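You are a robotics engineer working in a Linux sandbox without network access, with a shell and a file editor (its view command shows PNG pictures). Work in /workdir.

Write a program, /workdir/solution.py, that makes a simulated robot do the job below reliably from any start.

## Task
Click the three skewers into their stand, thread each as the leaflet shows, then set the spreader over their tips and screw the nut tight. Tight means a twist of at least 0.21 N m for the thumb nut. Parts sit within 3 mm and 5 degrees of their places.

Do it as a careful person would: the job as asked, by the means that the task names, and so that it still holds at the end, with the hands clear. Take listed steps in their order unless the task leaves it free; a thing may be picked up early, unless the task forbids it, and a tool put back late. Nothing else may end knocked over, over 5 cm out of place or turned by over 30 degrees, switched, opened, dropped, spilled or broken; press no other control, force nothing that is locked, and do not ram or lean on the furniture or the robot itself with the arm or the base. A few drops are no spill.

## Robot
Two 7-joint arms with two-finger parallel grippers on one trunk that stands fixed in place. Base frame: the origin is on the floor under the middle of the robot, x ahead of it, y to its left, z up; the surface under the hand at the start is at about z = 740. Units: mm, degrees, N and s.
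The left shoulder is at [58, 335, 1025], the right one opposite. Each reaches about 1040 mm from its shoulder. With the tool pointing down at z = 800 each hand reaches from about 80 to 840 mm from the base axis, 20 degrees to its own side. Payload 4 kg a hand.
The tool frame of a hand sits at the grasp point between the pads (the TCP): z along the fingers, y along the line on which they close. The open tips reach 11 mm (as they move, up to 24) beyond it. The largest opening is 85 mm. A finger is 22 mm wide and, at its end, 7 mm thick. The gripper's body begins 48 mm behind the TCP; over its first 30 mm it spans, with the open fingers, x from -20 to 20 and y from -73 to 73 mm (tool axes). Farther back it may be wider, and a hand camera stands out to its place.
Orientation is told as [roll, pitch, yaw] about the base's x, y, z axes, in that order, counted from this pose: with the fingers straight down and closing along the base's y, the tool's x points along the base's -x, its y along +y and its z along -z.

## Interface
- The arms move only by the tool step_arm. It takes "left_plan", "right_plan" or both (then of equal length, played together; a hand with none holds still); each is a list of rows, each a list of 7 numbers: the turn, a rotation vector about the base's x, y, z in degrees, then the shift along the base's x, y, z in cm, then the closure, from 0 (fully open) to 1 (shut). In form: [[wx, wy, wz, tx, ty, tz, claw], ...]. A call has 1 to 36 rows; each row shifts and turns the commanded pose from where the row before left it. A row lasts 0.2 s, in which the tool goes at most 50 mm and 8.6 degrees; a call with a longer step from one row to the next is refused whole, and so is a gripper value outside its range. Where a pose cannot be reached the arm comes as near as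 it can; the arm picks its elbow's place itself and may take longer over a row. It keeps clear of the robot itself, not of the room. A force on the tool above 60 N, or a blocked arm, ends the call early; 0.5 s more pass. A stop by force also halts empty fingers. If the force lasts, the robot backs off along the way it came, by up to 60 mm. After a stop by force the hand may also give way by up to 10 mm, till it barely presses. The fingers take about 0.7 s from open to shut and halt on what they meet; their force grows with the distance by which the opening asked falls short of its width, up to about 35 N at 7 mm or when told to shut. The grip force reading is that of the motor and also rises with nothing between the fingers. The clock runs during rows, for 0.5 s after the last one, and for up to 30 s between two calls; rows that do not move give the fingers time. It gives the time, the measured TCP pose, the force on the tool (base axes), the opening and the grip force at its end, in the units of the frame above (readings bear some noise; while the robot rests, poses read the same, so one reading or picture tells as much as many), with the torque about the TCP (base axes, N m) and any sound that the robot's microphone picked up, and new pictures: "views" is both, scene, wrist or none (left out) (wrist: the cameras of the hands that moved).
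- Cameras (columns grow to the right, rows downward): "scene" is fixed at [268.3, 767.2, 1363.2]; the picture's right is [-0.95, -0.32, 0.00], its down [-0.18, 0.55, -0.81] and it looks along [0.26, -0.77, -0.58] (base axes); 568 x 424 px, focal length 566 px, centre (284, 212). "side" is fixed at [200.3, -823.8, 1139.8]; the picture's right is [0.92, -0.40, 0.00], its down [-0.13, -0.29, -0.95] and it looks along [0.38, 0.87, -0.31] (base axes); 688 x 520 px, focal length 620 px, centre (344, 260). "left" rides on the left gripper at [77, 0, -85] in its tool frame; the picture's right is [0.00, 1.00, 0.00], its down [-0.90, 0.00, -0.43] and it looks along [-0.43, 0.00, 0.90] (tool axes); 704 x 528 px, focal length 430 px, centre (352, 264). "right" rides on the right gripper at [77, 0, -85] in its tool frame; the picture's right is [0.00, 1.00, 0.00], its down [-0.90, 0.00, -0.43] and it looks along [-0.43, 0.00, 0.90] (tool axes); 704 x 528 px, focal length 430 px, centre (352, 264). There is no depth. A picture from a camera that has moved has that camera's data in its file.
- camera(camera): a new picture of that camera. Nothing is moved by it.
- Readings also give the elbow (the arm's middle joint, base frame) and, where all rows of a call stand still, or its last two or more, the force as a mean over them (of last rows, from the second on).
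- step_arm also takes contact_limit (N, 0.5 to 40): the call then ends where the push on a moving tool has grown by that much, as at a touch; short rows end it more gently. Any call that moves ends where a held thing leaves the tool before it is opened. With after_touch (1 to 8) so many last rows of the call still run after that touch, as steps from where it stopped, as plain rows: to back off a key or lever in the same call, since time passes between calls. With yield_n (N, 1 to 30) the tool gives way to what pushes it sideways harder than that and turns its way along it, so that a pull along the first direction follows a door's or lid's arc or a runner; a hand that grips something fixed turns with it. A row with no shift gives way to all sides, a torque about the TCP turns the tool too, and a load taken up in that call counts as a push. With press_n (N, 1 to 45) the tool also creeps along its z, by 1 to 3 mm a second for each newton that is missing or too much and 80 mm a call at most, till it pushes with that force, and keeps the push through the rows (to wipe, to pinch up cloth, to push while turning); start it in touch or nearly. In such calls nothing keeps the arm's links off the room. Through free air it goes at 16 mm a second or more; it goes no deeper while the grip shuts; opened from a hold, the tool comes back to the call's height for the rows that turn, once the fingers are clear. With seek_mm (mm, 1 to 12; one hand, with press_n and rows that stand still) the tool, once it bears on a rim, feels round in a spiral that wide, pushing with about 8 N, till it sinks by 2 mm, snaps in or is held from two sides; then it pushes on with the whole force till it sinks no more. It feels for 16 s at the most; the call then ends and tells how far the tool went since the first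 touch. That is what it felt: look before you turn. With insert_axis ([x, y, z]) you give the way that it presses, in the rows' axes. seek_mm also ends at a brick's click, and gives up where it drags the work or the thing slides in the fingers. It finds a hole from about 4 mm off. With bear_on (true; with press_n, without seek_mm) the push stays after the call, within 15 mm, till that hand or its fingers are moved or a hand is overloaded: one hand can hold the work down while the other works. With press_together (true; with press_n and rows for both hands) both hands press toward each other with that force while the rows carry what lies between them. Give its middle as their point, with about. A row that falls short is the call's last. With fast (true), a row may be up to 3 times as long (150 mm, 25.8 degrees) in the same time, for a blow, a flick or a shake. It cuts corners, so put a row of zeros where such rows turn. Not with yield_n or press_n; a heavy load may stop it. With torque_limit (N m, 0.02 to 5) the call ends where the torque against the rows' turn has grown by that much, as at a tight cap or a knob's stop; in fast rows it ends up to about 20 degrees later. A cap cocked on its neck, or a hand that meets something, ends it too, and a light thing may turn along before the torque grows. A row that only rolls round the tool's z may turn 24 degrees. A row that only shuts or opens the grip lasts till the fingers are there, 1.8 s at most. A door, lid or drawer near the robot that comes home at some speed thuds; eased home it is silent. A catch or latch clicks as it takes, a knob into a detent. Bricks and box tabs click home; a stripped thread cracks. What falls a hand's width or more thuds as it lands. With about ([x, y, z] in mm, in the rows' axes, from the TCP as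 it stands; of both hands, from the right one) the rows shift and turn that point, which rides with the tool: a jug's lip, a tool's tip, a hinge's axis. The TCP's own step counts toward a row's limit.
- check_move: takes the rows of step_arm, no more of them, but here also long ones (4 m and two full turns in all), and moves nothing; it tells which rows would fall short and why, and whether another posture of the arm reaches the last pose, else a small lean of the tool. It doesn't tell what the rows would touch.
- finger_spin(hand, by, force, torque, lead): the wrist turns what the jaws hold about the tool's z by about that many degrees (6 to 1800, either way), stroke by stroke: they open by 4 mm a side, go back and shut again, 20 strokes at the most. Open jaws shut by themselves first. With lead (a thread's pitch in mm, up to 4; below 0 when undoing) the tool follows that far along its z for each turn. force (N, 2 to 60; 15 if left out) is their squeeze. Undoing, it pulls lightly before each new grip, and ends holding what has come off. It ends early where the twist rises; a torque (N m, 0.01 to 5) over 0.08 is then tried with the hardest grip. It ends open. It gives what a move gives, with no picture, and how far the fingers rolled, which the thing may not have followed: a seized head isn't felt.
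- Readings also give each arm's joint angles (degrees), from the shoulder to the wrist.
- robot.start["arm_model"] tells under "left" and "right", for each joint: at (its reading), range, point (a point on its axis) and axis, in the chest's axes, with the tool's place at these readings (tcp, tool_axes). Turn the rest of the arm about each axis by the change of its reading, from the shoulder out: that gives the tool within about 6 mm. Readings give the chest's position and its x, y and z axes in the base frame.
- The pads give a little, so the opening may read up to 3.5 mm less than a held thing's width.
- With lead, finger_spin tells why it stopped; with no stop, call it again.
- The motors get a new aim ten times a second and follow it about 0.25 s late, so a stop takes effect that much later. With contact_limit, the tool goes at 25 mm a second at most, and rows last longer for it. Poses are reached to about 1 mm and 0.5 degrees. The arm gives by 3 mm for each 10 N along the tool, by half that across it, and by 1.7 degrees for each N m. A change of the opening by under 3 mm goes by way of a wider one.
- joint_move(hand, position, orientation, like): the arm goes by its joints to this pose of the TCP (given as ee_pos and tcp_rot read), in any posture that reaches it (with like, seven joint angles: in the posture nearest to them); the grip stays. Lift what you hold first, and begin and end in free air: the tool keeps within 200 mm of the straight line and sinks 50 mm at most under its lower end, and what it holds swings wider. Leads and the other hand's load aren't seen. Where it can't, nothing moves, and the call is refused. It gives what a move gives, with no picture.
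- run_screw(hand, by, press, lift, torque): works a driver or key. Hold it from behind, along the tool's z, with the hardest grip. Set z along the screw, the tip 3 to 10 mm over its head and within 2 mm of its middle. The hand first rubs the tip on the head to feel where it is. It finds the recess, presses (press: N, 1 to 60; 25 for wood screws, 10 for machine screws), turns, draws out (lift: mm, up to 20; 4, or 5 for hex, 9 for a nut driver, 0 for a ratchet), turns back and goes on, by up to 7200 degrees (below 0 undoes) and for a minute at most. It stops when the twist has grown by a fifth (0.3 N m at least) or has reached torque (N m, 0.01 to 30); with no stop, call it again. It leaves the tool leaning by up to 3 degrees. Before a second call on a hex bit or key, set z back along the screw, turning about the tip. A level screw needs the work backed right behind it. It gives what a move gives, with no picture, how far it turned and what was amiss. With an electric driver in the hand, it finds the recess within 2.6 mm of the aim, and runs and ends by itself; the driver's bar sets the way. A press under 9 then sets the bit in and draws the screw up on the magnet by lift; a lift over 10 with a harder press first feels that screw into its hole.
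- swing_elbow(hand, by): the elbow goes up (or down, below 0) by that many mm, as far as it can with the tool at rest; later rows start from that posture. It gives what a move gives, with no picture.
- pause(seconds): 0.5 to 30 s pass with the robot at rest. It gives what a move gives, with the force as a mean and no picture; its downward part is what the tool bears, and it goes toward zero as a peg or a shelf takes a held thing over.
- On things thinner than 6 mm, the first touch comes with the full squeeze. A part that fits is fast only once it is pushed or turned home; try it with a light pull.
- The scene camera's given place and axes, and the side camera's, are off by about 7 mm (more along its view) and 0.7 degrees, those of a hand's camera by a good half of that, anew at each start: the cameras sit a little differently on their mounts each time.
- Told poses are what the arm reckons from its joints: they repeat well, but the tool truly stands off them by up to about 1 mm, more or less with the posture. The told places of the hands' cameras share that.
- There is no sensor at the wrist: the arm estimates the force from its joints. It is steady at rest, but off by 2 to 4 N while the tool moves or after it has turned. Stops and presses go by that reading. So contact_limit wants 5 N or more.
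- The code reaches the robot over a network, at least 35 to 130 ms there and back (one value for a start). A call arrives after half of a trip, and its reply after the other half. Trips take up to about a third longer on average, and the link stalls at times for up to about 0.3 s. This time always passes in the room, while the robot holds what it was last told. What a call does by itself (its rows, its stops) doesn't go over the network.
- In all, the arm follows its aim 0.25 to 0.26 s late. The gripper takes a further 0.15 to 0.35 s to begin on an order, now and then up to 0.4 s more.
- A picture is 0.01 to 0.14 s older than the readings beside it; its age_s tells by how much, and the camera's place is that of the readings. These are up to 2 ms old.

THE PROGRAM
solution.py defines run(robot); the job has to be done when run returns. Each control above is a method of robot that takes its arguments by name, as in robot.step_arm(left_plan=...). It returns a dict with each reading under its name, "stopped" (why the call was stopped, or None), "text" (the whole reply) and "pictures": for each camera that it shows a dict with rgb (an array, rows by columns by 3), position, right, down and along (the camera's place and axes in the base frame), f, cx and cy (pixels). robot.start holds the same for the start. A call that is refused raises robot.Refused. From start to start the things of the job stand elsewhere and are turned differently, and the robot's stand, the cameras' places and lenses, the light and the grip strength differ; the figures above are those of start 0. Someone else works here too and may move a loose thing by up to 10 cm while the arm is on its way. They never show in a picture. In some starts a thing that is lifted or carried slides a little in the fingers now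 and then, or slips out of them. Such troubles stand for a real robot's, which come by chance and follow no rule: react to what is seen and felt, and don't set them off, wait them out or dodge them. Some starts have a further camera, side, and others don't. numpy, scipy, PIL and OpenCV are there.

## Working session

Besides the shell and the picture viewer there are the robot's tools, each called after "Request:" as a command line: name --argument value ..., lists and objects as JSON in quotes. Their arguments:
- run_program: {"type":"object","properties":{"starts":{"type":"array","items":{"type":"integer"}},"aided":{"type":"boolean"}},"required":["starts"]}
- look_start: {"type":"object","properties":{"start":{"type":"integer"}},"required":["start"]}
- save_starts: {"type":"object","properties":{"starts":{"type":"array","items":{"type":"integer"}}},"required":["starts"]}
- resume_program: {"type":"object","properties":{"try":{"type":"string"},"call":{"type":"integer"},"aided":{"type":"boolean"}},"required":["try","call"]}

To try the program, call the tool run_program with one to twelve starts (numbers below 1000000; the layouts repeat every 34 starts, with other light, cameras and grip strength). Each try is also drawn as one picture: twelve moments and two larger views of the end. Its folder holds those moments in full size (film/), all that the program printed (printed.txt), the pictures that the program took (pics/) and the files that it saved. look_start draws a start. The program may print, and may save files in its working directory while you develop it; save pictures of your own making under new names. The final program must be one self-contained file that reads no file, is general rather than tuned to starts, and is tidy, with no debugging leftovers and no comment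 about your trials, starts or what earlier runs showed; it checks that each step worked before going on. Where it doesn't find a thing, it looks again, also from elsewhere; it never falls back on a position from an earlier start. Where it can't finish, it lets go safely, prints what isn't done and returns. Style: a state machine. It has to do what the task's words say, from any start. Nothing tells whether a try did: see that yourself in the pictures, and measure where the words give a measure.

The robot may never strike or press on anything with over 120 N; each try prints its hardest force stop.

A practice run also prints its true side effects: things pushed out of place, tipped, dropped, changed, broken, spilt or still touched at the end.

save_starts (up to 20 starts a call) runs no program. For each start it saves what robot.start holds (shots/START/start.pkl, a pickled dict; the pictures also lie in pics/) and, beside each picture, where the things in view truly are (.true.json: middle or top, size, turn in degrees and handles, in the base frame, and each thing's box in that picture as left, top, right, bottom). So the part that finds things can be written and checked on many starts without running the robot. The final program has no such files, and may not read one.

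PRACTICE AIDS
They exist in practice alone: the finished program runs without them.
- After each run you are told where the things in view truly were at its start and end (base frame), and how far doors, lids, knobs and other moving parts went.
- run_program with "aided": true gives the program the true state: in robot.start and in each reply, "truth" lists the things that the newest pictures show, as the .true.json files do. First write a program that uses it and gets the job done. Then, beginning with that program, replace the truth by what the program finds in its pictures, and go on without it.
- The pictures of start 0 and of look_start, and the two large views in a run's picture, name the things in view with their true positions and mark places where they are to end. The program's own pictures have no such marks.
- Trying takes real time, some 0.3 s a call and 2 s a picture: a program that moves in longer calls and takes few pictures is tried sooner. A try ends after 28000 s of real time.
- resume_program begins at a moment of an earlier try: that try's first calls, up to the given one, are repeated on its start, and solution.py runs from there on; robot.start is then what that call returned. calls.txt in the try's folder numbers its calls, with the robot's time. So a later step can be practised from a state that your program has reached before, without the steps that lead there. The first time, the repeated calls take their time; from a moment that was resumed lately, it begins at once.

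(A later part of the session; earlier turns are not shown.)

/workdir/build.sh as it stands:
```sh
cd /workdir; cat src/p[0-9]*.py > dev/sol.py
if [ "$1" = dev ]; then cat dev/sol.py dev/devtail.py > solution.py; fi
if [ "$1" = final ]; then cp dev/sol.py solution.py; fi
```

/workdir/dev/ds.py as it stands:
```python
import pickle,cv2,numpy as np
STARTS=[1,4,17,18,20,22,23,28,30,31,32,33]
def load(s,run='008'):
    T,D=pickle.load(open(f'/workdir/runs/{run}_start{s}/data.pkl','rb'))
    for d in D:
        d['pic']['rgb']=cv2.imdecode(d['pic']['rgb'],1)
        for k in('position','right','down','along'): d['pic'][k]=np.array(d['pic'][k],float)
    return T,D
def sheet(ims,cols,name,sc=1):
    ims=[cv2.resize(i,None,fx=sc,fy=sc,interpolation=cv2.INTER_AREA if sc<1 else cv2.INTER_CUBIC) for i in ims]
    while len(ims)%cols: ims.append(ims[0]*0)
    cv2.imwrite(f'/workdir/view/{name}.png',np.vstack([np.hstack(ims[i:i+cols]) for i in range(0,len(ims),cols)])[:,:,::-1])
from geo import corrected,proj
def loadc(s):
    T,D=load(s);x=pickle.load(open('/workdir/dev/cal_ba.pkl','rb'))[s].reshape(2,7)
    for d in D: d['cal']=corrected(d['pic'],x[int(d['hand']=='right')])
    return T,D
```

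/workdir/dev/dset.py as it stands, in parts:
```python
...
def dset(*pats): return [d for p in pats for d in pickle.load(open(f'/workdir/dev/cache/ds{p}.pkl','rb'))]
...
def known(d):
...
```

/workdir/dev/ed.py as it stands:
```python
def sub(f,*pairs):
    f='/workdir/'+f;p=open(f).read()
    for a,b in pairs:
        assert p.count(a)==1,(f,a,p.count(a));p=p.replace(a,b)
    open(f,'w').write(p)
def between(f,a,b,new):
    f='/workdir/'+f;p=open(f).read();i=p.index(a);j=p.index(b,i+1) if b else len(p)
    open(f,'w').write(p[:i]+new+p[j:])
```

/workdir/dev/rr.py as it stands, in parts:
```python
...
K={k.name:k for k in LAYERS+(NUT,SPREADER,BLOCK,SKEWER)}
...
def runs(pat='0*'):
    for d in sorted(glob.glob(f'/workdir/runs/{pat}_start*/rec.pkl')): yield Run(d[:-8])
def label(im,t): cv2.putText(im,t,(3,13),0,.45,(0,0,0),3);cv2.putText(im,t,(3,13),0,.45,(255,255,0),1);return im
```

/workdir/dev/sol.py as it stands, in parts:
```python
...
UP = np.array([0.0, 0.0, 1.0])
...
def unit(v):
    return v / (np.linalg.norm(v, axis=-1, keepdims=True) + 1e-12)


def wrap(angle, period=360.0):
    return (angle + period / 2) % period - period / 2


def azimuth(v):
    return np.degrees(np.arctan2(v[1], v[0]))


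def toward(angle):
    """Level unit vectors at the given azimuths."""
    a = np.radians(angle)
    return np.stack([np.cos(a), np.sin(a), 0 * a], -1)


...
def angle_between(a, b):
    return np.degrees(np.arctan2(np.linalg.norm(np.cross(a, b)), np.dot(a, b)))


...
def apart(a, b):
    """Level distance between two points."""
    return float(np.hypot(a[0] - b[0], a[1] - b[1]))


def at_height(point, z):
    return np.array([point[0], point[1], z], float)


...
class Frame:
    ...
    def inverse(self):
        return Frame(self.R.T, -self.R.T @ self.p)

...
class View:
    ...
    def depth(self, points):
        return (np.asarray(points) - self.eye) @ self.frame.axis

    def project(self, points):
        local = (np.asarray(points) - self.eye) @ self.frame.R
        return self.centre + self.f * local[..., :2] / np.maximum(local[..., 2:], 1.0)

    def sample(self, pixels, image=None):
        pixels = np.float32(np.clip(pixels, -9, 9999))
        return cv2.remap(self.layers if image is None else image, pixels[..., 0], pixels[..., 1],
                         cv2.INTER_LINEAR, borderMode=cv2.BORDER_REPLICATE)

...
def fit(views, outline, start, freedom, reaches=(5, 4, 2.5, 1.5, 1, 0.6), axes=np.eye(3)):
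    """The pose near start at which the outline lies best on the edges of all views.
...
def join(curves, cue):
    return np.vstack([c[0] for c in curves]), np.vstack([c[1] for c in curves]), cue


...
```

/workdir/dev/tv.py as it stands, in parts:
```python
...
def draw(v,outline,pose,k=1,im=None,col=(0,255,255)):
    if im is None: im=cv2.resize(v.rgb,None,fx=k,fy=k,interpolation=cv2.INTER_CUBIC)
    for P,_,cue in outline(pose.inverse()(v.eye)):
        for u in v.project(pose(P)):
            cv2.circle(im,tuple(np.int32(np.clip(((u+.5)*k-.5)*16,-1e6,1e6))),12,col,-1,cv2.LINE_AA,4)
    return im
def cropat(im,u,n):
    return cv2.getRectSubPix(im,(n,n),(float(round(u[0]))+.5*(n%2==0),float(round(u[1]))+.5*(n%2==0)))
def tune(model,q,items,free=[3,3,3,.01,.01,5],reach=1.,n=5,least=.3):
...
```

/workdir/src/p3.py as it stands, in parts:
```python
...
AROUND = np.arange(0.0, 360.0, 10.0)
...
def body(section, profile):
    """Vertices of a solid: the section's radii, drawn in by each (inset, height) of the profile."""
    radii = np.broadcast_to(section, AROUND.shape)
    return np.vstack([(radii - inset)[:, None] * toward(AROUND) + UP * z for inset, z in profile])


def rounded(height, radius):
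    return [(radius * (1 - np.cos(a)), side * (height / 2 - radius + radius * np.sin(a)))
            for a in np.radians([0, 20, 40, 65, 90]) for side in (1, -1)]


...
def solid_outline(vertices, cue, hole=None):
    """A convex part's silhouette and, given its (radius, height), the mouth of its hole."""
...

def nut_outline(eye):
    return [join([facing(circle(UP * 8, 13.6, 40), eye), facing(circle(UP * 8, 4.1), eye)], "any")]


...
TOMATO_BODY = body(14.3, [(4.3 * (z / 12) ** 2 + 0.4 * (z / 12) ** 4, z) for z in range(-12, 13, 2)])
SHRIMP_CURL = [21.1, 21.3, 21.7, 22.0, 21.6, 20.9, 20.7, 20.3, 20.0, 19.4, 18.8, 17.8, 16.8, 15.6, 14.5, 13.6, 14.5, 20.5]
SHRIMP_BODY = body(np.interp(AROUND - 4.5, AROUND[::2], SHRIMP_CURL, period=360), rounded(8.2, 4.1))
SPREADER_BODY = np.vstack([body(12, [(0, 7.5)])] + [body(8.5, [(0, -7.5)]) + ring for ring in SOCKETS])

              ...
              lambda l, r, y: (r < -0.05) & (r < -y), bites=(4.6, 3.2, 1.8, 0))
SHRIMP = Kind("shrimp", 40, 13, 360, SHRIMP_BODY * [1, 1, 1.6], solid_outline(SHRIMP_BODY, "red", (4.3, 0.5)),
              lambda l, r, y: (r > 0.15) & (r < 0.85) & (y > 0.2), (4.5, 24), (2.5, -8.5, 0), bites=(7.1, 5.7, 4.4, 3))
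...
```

View /workdir/runs/009_start188/film.png

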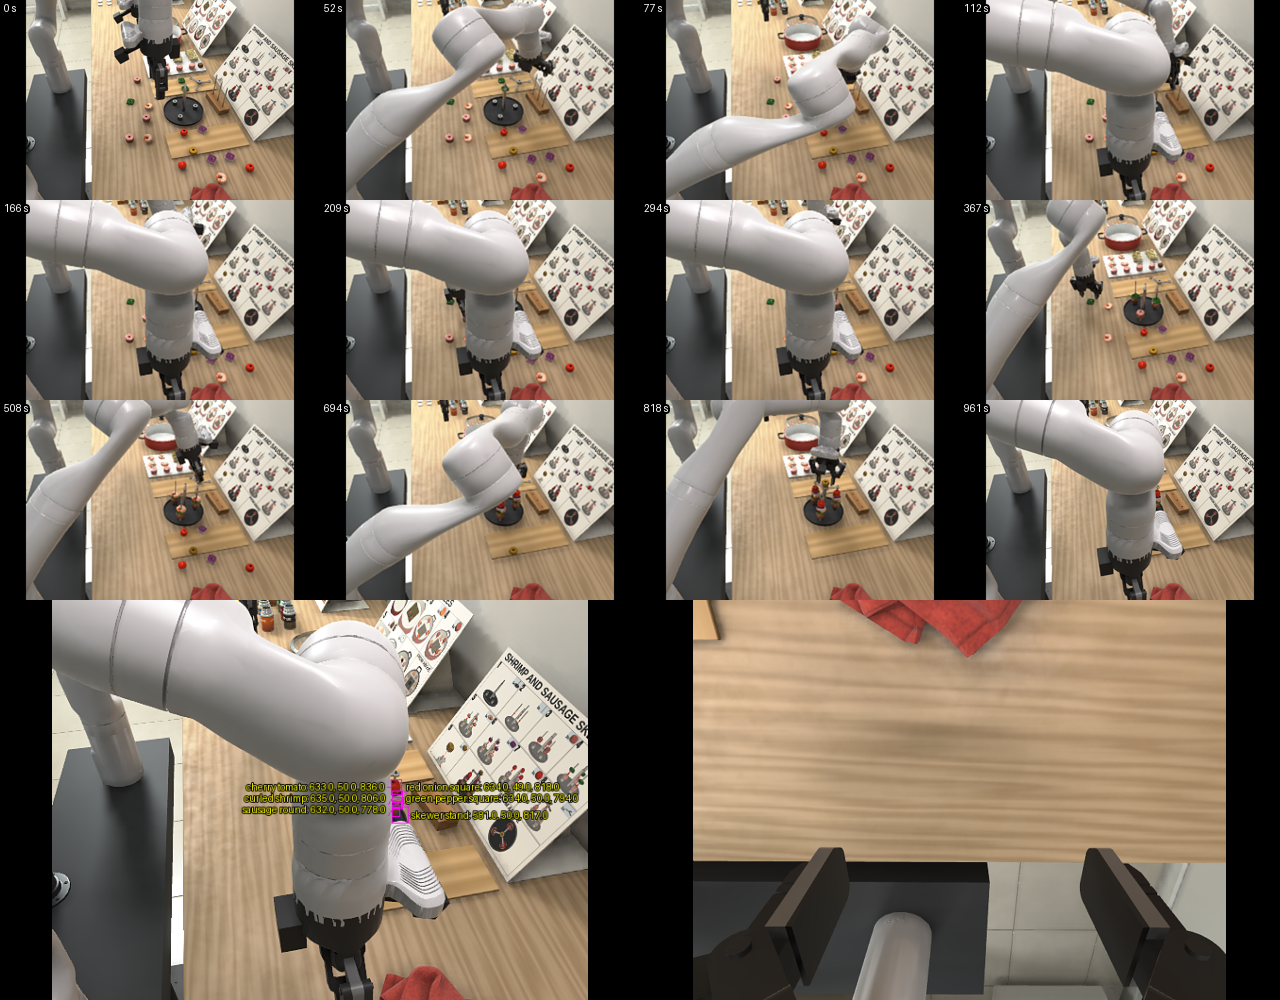

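View /workdir/start0/pics/000_scene.png

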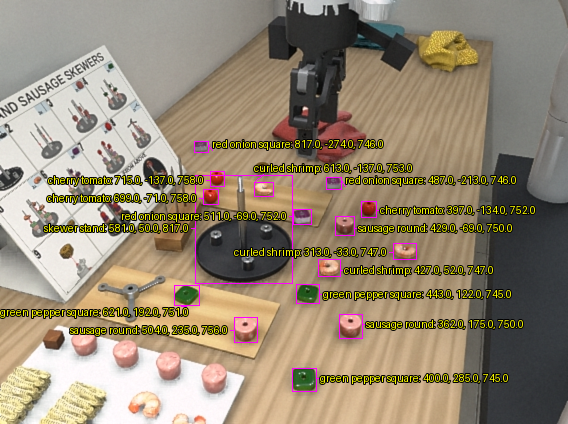

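```bash
cd /workdir && grep -n "SETBACK" runs/009_start171/log.txt | head; grep -n "== " runs/009_start171/log.txt | head -30; sed -n '/== take \[1/,/== search/p' runs/009_start171/log.txt | cut -c1-220 | head -30; ls runs/009_start171/pics | head -40
```

```text
74:!! SETBACK the skewer left the fingers
1:== survey [0 skewer] cpu 1
17:== choose [0 skewer] cpu 18
18:== approach [0 skewer] cpu 19
22:== close_in [0 skewer] cpu 20
26:== take [0 skewer] cpu 20
33:== carry [0 skewer] cpu 20
35:== align [0 skewer] cpu 20
40:== click_in [0 skewer] cpu 20
50:== check [0 skewer] cpu 20
55:== choose [1 skewer] cpu 21
56:== approach [1 skewer] cpu 21
61:== close_in [1 skewer] cpu 22
65:== take [1 skewer] cpu 22
72:== carry [1 skewer] cpu 22
75:== recover [1 skewer] cpu 22
76:== search [1 skewer] cpu 22
92:== choose [1 skewer] cpu 33
93:== approach [1 skewer] cpu 34
98:== close_in [1 skewer] cpu 34
102:== take [1 skewer] cpu 35
109:== carry [1 skewer] cpu 35
111:== align [1 skewer] cpu 35
116:== click_in [1 skewer] cpu 35
126:== check [1 skewer] cpu 35
131:== choose [2 skewer] cpu 35
132:== search [2 skewer] cpu 35
149:== choose [2 skewer] cpu 45
150:== search [2 skewer] cpu 45
167:== choose [2 skewer] cpu 62
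168:== search [2 skewer] cpu 63
== take [1 skewer] cpu 22
  grasp left cost 0.29 [781.9  91.5 833.7] yaw -45.0 lean 30.0 open 30.8 thing [785.4  88.  808.5] yaw 0.0 lean 0.0 hold z 25.2
   #42 103.1 l n1 [782.0, 91.5, 920.3] F [-1.1, 0.8, -6.3] op 31.2 j [-15  46  41] 
   #43 104.3 l n3 [782.0, 91.5, 920.2] F [-0.6, 0.7, -6.0] op 31.2 j [-15  46  41] 
   #44 108.5 l n18 contact_limit=8 [781.9, 92.1, 833.7] F [-0.2, 0.7, -1.0] op 31.2 j [-15  36  44] 
   #45 109.8 l n1 [781.9, 92.0, 834.0] F [-0.6, -0.9, 0.7] op 4.8 j [-15  36  44] 
   #46 111.0 l n3 [782.5, 91.5, 870.4] F [1.3, 0.9, 2.0] op 4.8 j [-15  40  42] 
== carry [1 skewer] cpu 22
   #47 114.0 l n10 [601.8, 96.1, 1024.7] F [1.1, -0.7, 1.0] op 0.0 j [-9 37 15] {'heard': 'thud, thud'}
!! SETBACK the skewer left the fingers
== recover [1 skewer] cpu 22
== search [1 skewer] cpu 22
== take [1 skewer] cpu 35
  grasp left cost 0.30 [775.7  49.9 833.7] yaw -45.0 lean 30.0 open 30.8 thing [779.2  46.4 808.5] yaw 0.0 lean 0.0 hold z 25.2
   #66 160.8 l n1 [776.3, 49.4, 920.4] F [-0.6, 0.0, 0.9] op 31.2 j [-13  46  37] 
   #67 161.9 l n3 [776.3, 49.4, 920.3] F [-0.3, 0.2, 1.4] op 31.2 j [-13  46  37] 
   #68 166.1 l n18 contact_limit=8 [775.8, 49.7, 833.6] F [0.2, -1.3, 2.2] op 31.2 j [-16  35  41] 
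   #69 167.5 l n1 [775.9, 49.9, 833.5] F [-0.5, -0.3, 0.9] op 4.8 j [-16  35  41] 
   #70 169.0 l n3 [776.5, 49.5, 870.1] F [-1.4, -0.5, -0.8] op 4.8 j [-16  40  40] 
== carry [1 skewer] cpu 35
   #71 172.3 l n10 [600.9, 97.2, 1024.9] F [-0.9, -1.2, -3.0] op 4.8 j [-10  36  16] 
== align [1 skewer] cpu 35
  placing cost 0.69 [599.9  97.7 837.2] yaw -30.1 lean 30.0
   #72 174.3 l n3 views=wrist [600.6, 97.9, 1024.7] F [-0.4, 0.2, -2.2] op 4.8 j [-10  36  16] 
  track_stand: from [630.1  50.2 740. ] yaw -0.1 lean 0.0 TRUE skewer stand[631.0, 50.0, 817.0]y-90.0t0 -> True | fits ([629.9  51.  739.7] yaw 0.1 lean 0.0 s0.88)
   #73 175.2 l n1 [599.2, 98.2, 1024.8] F [-1.2, 0.9, -2.4] op 4.8 j [-9 37 15] 
== click_in [1 skewer] cpu 35
  placing cost 0.60 [599.6  98.4 837.2] yaw -29.9 lean 30.0
   #74 180.3 l n23 contact_limit=8 [599.2, 98.5, 912.0] F [0.3, -1.9, 1.5] op 4.8 j [-11  18  19] 
   #75 184.3 r n17 [556.2, -81.5, 940.3] F [0.6, -1.3, -0.2] op 85.1 j [-92  85 141] 
000_left.json
000_left.png
000_right.json
000_right.png
000_scene.json
000_scene.png
000_side.json
000_side.png
005_left.json
005_left.png
007_left.json
007_left.png
010_left.json
010_left.png
014_right.json
014_right.png
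016_right.json
016_right.png
019_right.json
019_right.png
022_right.json
022_right.png
024_right.json
024_right.png
034_right.json
034_right.png
039_left.json
039_left.png
047_right.json
047_right.png
048_left.json
048_left.png
052_left.json
052_left.png
055_left.json
055_left.png
065_left.json
065_left.png
067_left.json
067_left.png
```

```bash
cd /workdir && cat dev/mont.py; python - <<'E'
import cv2,numpy as np
fs=['052_left','055_left','065_left','067_left']
import glob
L=sorted(glob.glob('runs/009_start171/pics/*.png'),key=lambda f:int(f.split('/')[-1].split('_')[0]))
print([f.split('/')[-1][:-4] for f in L[16:40]])
ims=[cv2.imread(f) for f in (L[19],L[22],L[27],L[28])]
cv2.imwrite('view/a.png',np.vstack([np.hstack(ims[:2]),np.hstack(ims[2:])]))
E
```

```text
import sys,cv2,numpy as np
# usage: mont.py out cols scale rot files...
out,cols,sc,rot=sys.argv[1],int(sys.argv[2]),float(sys.argv[3]),int(sys.argv[4])
ims=[]
for f in sys.argv[5:]:
    im=cv2.imread(f)
    if rot: im=im[::-1,::-1].copy()
    im=cv2.resize(im,(int(704*sc),int(528*sc)),interpolation=cv2.INTER_CUBIC if sc>=1 else cv2.INTER_AREA)
    cv2.putText(im,f.split('/')[-1][:-4],(3,14),0,0.5,(0,255,255),1); ims.append(im)
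while len(ims)%cols: ims.append(ims[0]*0)
cv2.imwrite('/workdir/view/'+out+'.png',np.vstack([np.hstack(ims[i:i+cols]) for i in range(0,len(ims),cols)]))
['052_left', '055_left', '065_left', '067_left', '070_left', '073_right', '076_right', '078_right', '082_left', '085_left', '093_left', '098_right', '105_left', '106_right', '110_left', '112_left', '114_left', '118_right', '120_right', '122_right', '126_left', '128_left', '130_left', '134_right']
```

View /workdir/view/a.png

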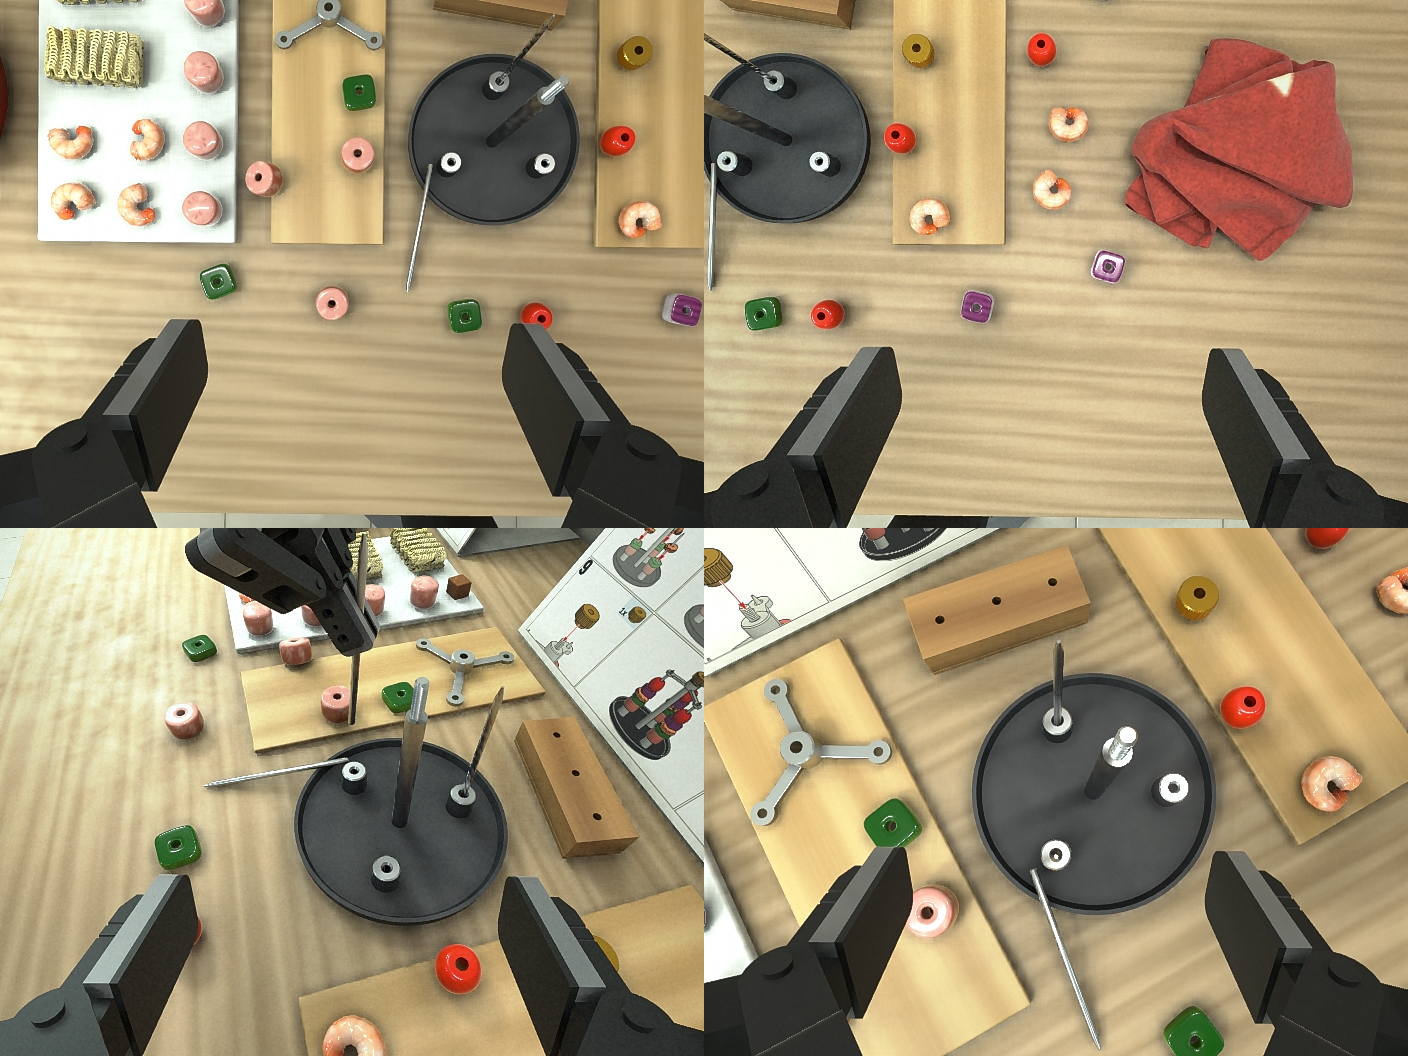

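```bash
cd /workdir/dev && cat > fin.py <<'E'
from rr import *
H={'sausage':778,'pepper':794,'shrimp':806,'onion':818,'tomato':836}
for r in runs(sys.argv[1]):
    last={};st=None
    for i,(n,k,rep) in enumerate(r.REC):
        for t in rep.get('truth') or []:
            if 'stand' in t['name']: st=t
            elif st and apart(t['centre'],st['centre'])<62 and t['centre'][2]<850:
                a=azimuth(np.array(t['centre'])-st['centre']);s=int(round((a-st['yaw']-90)/120))%3
                last[[k for k in H if k in t['name']][0],s]=(t,st)
    print(r.name,st['centre'],st['yaw'])
    for k in H:
        o=[]
        for s in range(3):
            if (k,s) in last:
                t,st=last[k,s];a=st['yaw']+90+120*s;d=np.array(t['centre'])-at_height(st['centre']+52*toward(a),H[k])
                o.append(f"r{d@toward(a):4.1f} t{d@toward(a+90):4.1f} z{d[2]:3.0f} tilt{t['tilt']:3.0f} yaw{wrap(t['yaw']-a+90,K[k].period) if K[k].period else 0:5.0f}")
        if o: print('  ',k[:4],' | '.join(o))
E
python fin.py 009
```

```text
170 [581.0, 51.0, 817.0] -90.0
171 [631.0, 50.0, 817.0] -90.0
179 [575.0, -47.0, 817.0] -91.0
   saus r 0.0 t-0.1 z  0 tilt  0 yaw    0 | r-0.9 t 1.4 z  0 tilt  0 yaw    0 | r 1.3 t 0.5 z  0 tilt  0 yaw    0
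   pepp r-1.0 t-0.1 z  0 tilt  0 yaw    1 | r 0.8 t 0.4 z  0 tilt  0 yaw    3 | r-0.9 t 0.4 z  0 tilt  0 yaw    1
   shri r 2.0 t-0.1 z  0 tilt  0 yaw   23 | r 3.9 t-0.1 z  0 tilt  0 yaw  -10 | r 2.4 t-1.2 z  0 tilt  0 yaw  -28
   onio r-0.0 t 0.9 z  0 tilt  5 yaw   -2 | r 0.8 t 0.4 z  0 tilt  5 yaw    3 | r-0.0 t 0.9 z -1 tilt  5 yaw    6
   toma r 0.0 t-0.1 z  0 tilt  5 yaw    0 | r-0.5 t 0.0 z  0 tilt  5 yaw    0 | r-0.0 t 0.9 z  0 tilt  5 yaw    0
188 [581.0, 50.0, 817.0] -90.0
   saus r-1.0 t-0.0 z  0 tilt  0 yaw    0 | r-0.4 t 1.4 z  0 tilt  0 yaw    0 | r 0.5 t-0.9 z  0 tilt  0 yaw    0
   pepp r 1.0 t 0.0 z  0 tilt  0 yaw    0 | r-1.4 t-0.3 z  0 tilt  0 yaw   -1 | r-0.5 t 0.8 z  0 tilt  0 yaw   -4
   shri r 2.0 t 0.0 z  0 tilt  0 yaw   21 | r-1.9 t-1.2 z  0 tilt  0 yaw -128 | r-2.4 t 2.1 z  0 tilt  0 yaw  130
   onio r 1.0 t-1.0 z  0 tilt  5 yaw   -2 | r-0.5 t-0.8 z  0 tilt  4 yaw   -2 | r 0.8 t 0.5 z  0 tilt  5 yaw   -3
   toma r 0.0 t 0.0 z  0 tilt  5 yaw    0 | r 0.5 t 0.9 z  0 tilt  4 yaw    0 | r 0.5 t-0.9 z  0 tilt175 yaw    0
194 [631.0, -100.0, 817.0] -90.0
   saus r 0.0 t 0.0 z  0 tilt  0 yaw    0 | r 0.8 t-0.5 z  0 tilt  0 yaw    0 | r 0.5 t-0.9 z  0 tilt  0 yaw    0
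   pepp r 1.0 t 1.0 z  0 tilt  0 yaw    4 | r 1.3 t 0.4 z  0 tilt  0 yaw    0 | r 0.8 t 0.5 z  0 tilt  0 yaw    0
198 [545.0, 2.0, 817.0] -1.0
   saus r 1.0 t-0.1 z  0 tilt  0 yaw    0 | r 0.8 t 0.4 z  0 tilt  0 yaw    0 | r-0.9 t 0.4 z  0 tilt  0 yaw    0
   pepp r 2.0 t-0.1 z  0 tilt  0 yaw   -3 | r-1.0 t-0.8 z  0 tilt  0 yaw    6 | r 0.8 t 1.4 z  0 tilt  0 yaw    2
   shri r-1.0 t 2.9 z  0 tilt  0 yaw  140 | r 3.4 t-3.2 z  0 tilt  0 yaw  -29 | r 3.1 t 1.6 z  0 tilt  0 yaw   28
   onio r 1.0 t 0.9 z  0 tilt  5 yaw    1 | r-0.1 t-1.3 z -1 tilt  6 yaw    1 | r-0.0 t 0.9 z -1 tilt  6 yaw   -4
   toma r 0.0 t-0.1 z  0 tilt  5 yaw    0 | r-0.5 t 0.0 z  0 tilt  6 yaw    0 | r-0.9 t 0.4 z  0 tilt  6 yaw    0
200 [630.0, 0.0, 817.0] -90.0
   saus r 0.0 t-1.0 z  0 tilt  0 yaw    0 | r 0.8 t-0.5 z  0 tilt  0 yaw    0 | r 0.3 t 1.3 z  0 tilt  0 yaw    0
   pepp r 1.0 t 1.0 z  0 tilt  0 yaw    1 | r-0.9 t 0.5 z  0 tilt  0 yaw   -1 | r 0.8 t 0.5 z  0 tilt  0 yaw   -1
   shri r 2.0 t-1.0 z  0 tilt  0 yaw    1 | r 2.6 t-1.5 z  0 tilt  0 yaw  -12 | r 3.1 t 0.6 z  0 tilt  0 yaw  -11
   onio r 0.0 t 1.0 z  0 tilt  5 yaw    2 | r-0.0 t 0.0 z -1 tilt  5 yaw   -2 | r 0.5 t-0.9 z  0 tilt  5 yaw    0
   toma r 0.0 t 0.0 z  0 tilt  5 yaw    0 | r-0.0 t 0.0 z  0 tilt  5 yaw    0 | r 0.3 t 1.3 z  0 tilt  5 yaw    0
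202 [585.0, 96.0, 817.0] -90.0
   saus r-1.0 t-0.0 z  0 tilt  0 yaw    0 | r 0.5 t 0.9 z  0 tilt  0 yaw    0 | r-0.5 t 0.8 z  0 tilt  0 yaw    0
   pepp r-1.0 t-0.0 z  0 tilt  0 yaw    0 | r-0.4 t 1.4 z  0 tilt  0 yaw   -1 | r 0.8 t 0.5 z  0 tilt  0 yaw    1
   shri r 2.0 t 0.0 z  0 tilt  0 yaw   -1 | r 1.8 t 1.2 z  0 tilt  0 yaw   49 | r 1.3 t-0.4 z  0 tilt  0 yaw   -9
   onio r-1.0 t-0.0 z  0 tilt  5 yaw    2 | r-0.9 t 0.5 z  0 tilt  6 yaw   -1 | r-0.9 t-0.5 z  0 tilt  5 yaw    3
   toma r 0.0 t 1.0 z  0 tilt  5 yaw    0 | r-0.0 t 0.0 z  0 tilt  6 yaw    0 | r-0.5 t 0.8 z  0 tilt  5 yaw    0
```

```bash
cd /workdir/dev && cat > t17.py <<'E'
from dset import *
D=[d for d in dset('009') if d['kind']=='shrimp']
g=np.arange(-28,28,.25);G=np.dstack([*np.meshgrid(g,-g),np.zeros((len(g),)*2)])
ims=[];A=[]
for d in D:
    p,q=known(d)
    if not p: continue
    row=[]
    for v,x in((d['lo'],p),(d.get('held'),q)):
        if x is None: row.append(np.zeros((len(g),len(g),3),np.uint8));continue
        im=v.sample(v.project(x(G)),v.rgb);e=x.inverse()(v.eye)
        row.append(label(im.copy(),f'{d["tag"]} az{azimuth(e):.0f} z{angle_between(e,UP):.0f}'))
    ims+=row
print(len(ims))
sheet('a',ims[:30],6)
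E
grep -n "def sheet" -A8 ds.py; python t17.py
```

```text
9:def sheet(ims,cols,name,sc=1):
10-    ims=[cv2.resize(i,None,fx=sc,fy=sc,interpolation=cv2.INTER_AREA if sc<1 else cv2.INTER_CUBIC) for i in ims]
11-    while len(ims)%cols: ims.append(ims[0]*0)
12-    cv2.imwrite(f'/workdir/view/{name}.png',np.vstack([np.hstack(ims[i:i+cols]) for i in range(0,len(ims),cols)])[:,:,::-1])
13-from geo import corrected,proj
14-def loadc(s):
15-    T,D=load(s);x=pickle.load(open('/workdir/dev/cal_ba.pkl','rb'))[s].reshape(2,7)
16-    for d in D: d['cal']=corrected(d['pic'],x[int(d['hand']=='right')])
17-    return T,D
34Traceback (most recent call last):
  File "/workdir/dev/t17.py", line 15, in <module>
    sheet('a',ims[:30],6)
    ~~~~~^^^^^^^^^^^^^^^^
  File "/workdir/dev/ds.py", line 10, in sheet
    ims=[cv2.resize(i,None,fx=sc,fy=sc,interpolation=cv2.INTER_AREA if sc<1 else cv2.INTER_CUBIC) for i in ims]
         ~~~~~~~~~~^^^^^^^^^^^^^^^^^^^^^^^^^^^^^^^^^^^^^^^^^^^^^^^^^^^^^^^^^^^^^^^^^^^^^^^^^^^^^^
cv2.error: OpenCV(4.12.0) :-1: error: (-5:Bad argument) in function 'resize'
> Overload resolution failed:
>  - src is not a numpy array, neither a scalar
>  - Expected Ptr<cv::UMat> for argument 'src'
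```

```bash
cd /workdir/dev && sed -i "s/sheet('a',ims\[:30\],6)/sheet(ims[:30],6,'a')/" t17.py && python t17.py
```

```text
34
```

View /workdir/view/a.png

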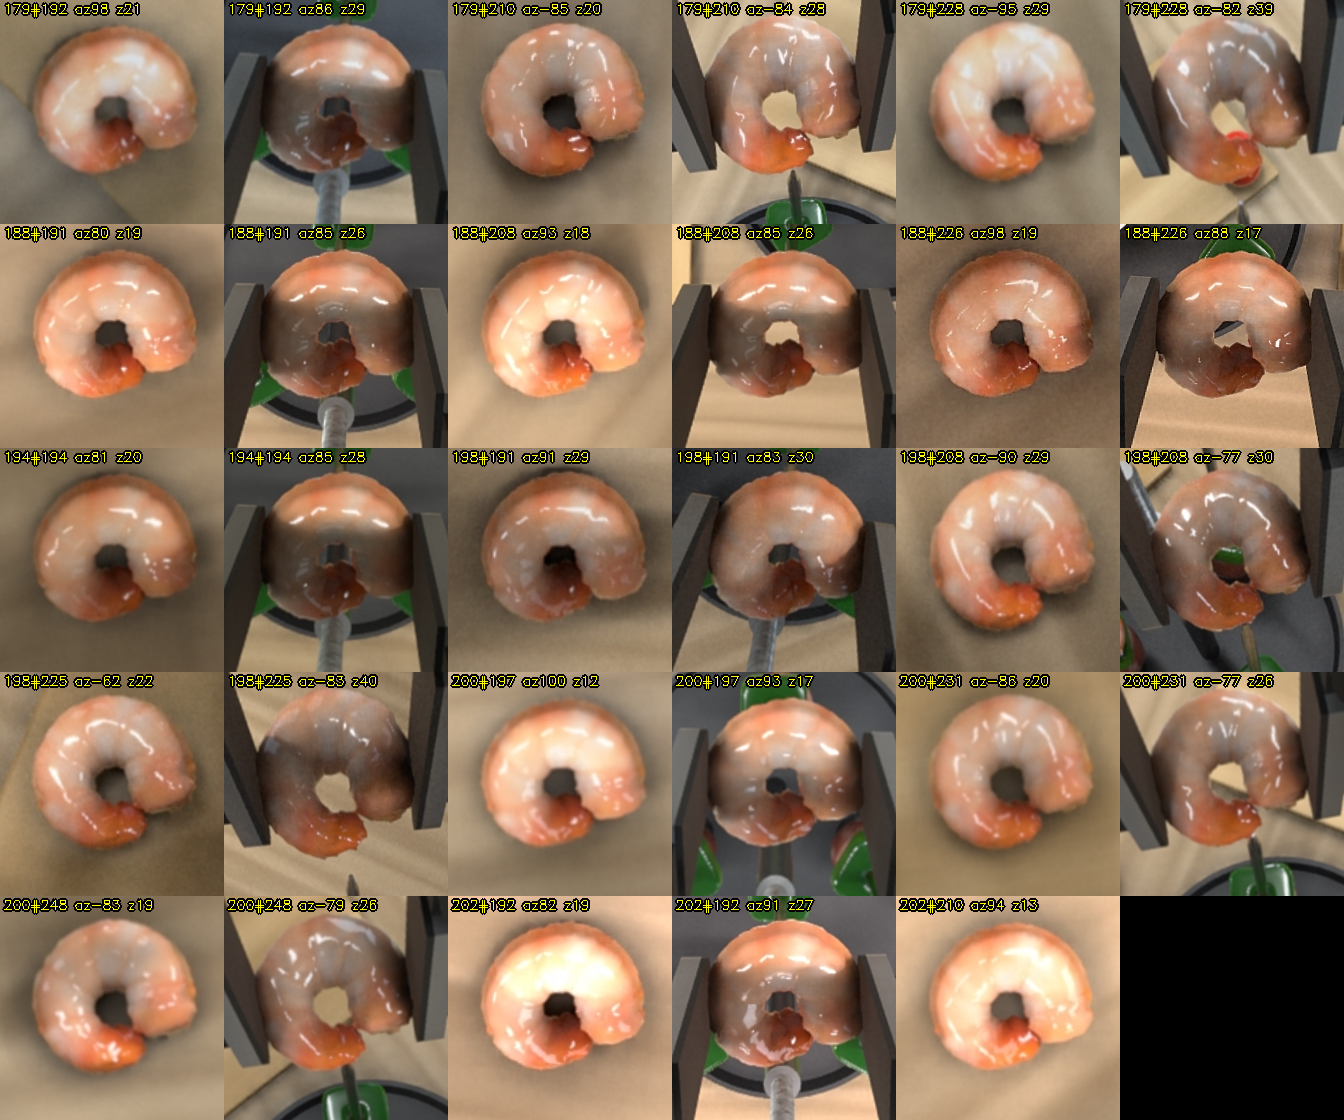

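```bash
cd /workdir/dev && cat > t18.py <<'E'
from dset import *
D=[d for d in dset('009') if d['kind']=='shrimp']
def model(q):
    a=np.linspace(-12+10*q[14],284+10*q[15],36);s=np.linspace(0,5,36);I=lambda x:np.interp(s,range(6),x)
    rad=I(q[6:12]);fl=np.array([1,1,q[12]/10])
    sp=I(q[:6])[:,None]*toward(a)+UP*(rad-q[13])[:,None]
    tg=unit(np.gradient(sp,axis=0));arc=np.radians([25,50,75])[:,None]
    def outline(eye):
        ray=unit(eye/fl-sp);side=unit(np.cross(tg,ray))*rad[:,None];fw=np.cross(ray,side)
        head=sp[0]+side[0]*np.cos(arc[::-1])-fw[0]*np.sin(arc[::-1])*q[16]/8
        tail=sp[-1]+side[-1]*np.cos(arc)+fw[-1]*np.sin(arc)*q[17]/5
        out=np.vstack([head,sp+side,tail])*fl;inn=(sp-side)[-6:3:-2]*fl
        return [(c,unit(np.gradient(c,axis=0)),cue) for c,cue in((out,'red'),(inn,'any'))]
    return outline
items=[]
for d in D:
    p,q=known(d)
    if p: items.append((p,[d['lo']]))
    if q: items.append((q,[d['held']]))
q=[14,13,12.5,11.5,11,10.5, 7.5,8.5,8.3,7.5,6.5,4.5, 8,8,0,0,6,4]
q=tune(model,q,items,free=[2,2,.01,.01,.01,.01],reach=1.5,n=5)
q=tune(model,q,items,free=[2,2,.01,.01,.01,.01],reach=.8,n=5)
ims=[]
for p,V in items[:18]:
    v=V[0];f=fit(V,model(q),p,[2,2,.01,.01,.01,8]);k=224/(56*v.f/v.depth(p.p))
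    ims.append(label(cropat(draw(v,model(q),f.pose,k),(v.project(p.p)+.5)*k,224),f'{f.support:.2f} {wrap(f.pose.yaw-p.yaw):.1f}'))
sheet(ims,6,'a')
E
python t18.py
```

```text
33 [12.65 13.12 11.92 11.61 10.92 10.68  8.51  8.49  8.22  7.67  6.55  3.94  7.74  8.22  0.64  1.14  7.01  4.59] 
    [ 0.23 -0.18  0.    0.    0.87] [0.81 0.83 0.   0.   0.04] 0.7686477671103803
33 [12.58 13.21 12.25 11.82 10.75 10.53  8.46  8.52  8.23  7.72  6.49  3.76  7.65  8.25  0.79  1.15  7.23  4.86] 
    [ 0.11 -0.14  0.   -0.    0.87] [0.64 0.65 0.   0.   0.05] 0.7570148926550113
```

View /workdir/view/a.png

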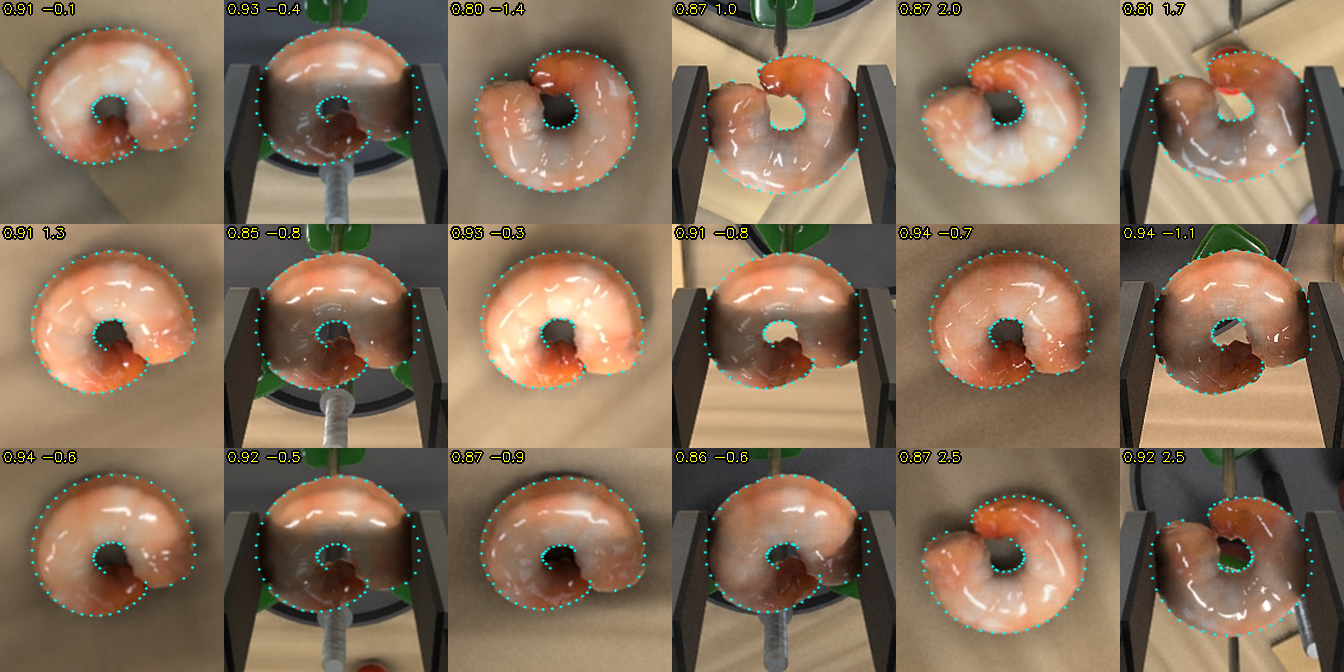

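```bash
cd /workdir/dev && python - <<'E'
from ed import *
sub('src/p3.py',
("""def nut_outline(eye):""",'''def shrimp_outline(eye):
    """The shrimp is a flattened tube, curled round its hole and tapering from head to tail."""
    rays = unit(eye / SHRIMP_SQUASH - SHRIMP_SPINE)
    out = SHRIMP_GIRTH * unit(np.cross(np.gradient(SHRIMP_SPINE, axis=0), rays))
    onward, arc = np.cross(rays, out), np.radians([[25], [50], [75]])
    head, tail = (SHRIMP_SPINE[i] + out[i] * np.cos(arc) + stretch * onward[i] * np.sin(arc)
                  for i, stretch in ((0, -0.9), (-1, 1.0)))
    back = np.vstack([head[::-1], SHRIMP_SPINE + out, tail]) * SHRIMP_SQUASH
    belly = (SHRIMP_SPINE - out)[-6:3:-2] * SHRIMP_SQUASH
    return [(curve, unit(np.gradient(curve, axis=0)), cue) for curve, cue in ((back, "red"), (belly, "any"))]


def nut_outline(eye):'''),
("""SHRIMP_CURL = [21.1, 21.3, 21.7, 22.0, 21.6, 20.9, 20.7, 20.3, 20.0, 19.4, 18.8, 17.8, 16.8, 15.6, 14.5, 13.6, 14.5, 20.5]
SHRIMP_BODY = body(np.interp(AROUND - 4.5, AROUND[::2], SHRIMP_CURL, period=360), rounded(8.2, 4.1))
""","""SHRIMP_GIRTH, SHRIMP_CURL = (np.interp(np.linspace(0, 5, 36), range(6), knots)[:, None] for knots in (
    (8.5, 8.5, 8.2, 7.7, 6.5, 3.8), (12.6, 13.2, 12.3, 11.8, 10.8, 10.5)))
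SHRIMP_SPINE = SHRIMP_CURL * toward(np.linspace(-4, 295.5, 36)) + UP * (SHRIMP_GIRTH - 8.25)
SHRIMP_BODY = body(np.interp(AROUND, (0, 56, 176, 236, 300, 320, 345), (21, 21.7, 19.5, 17.3, 14, 15, 21)), rounded(13, 5))
"""),
("SHRIMP_BODY * [1, 1, 1.6], solid_outline(SHRIMP_BODY, \"red\", (4.3, 0.5)),","SHRIMP_BODY, shrimp_outline,"))
E
sh ../build.sh; cat > t17.py <<'E'
from dset import *
ims=[]
for kind in sys.argv[1:]:
    n=0
    for d in [d for d in dset('009') if d['kind']==kind][::2]:
        p,q=known(d)
        if not q or n>=6: continue
        for v,x in ((d['lo'],p),(d['held'],q))[n>1:]:
            f=fit([v],K[kind].outline,x,[2,2,.01,.01,.01,8]);k=224/(46*v.f/v.depth(x.p));n+=1
            ims.append(label(cropat(draw(v,K[kind].outline,f.pose,k),(v.project(x.p)+.5)*k,224),f'{d["tag"]} {f.support:.2f} {wrap(f.pose.yaw-x.yaw):.1f}'))
sheet(ims,6,'a')
E
python t17.py sausage pepper onion tomato
```

```text
(no output)
```

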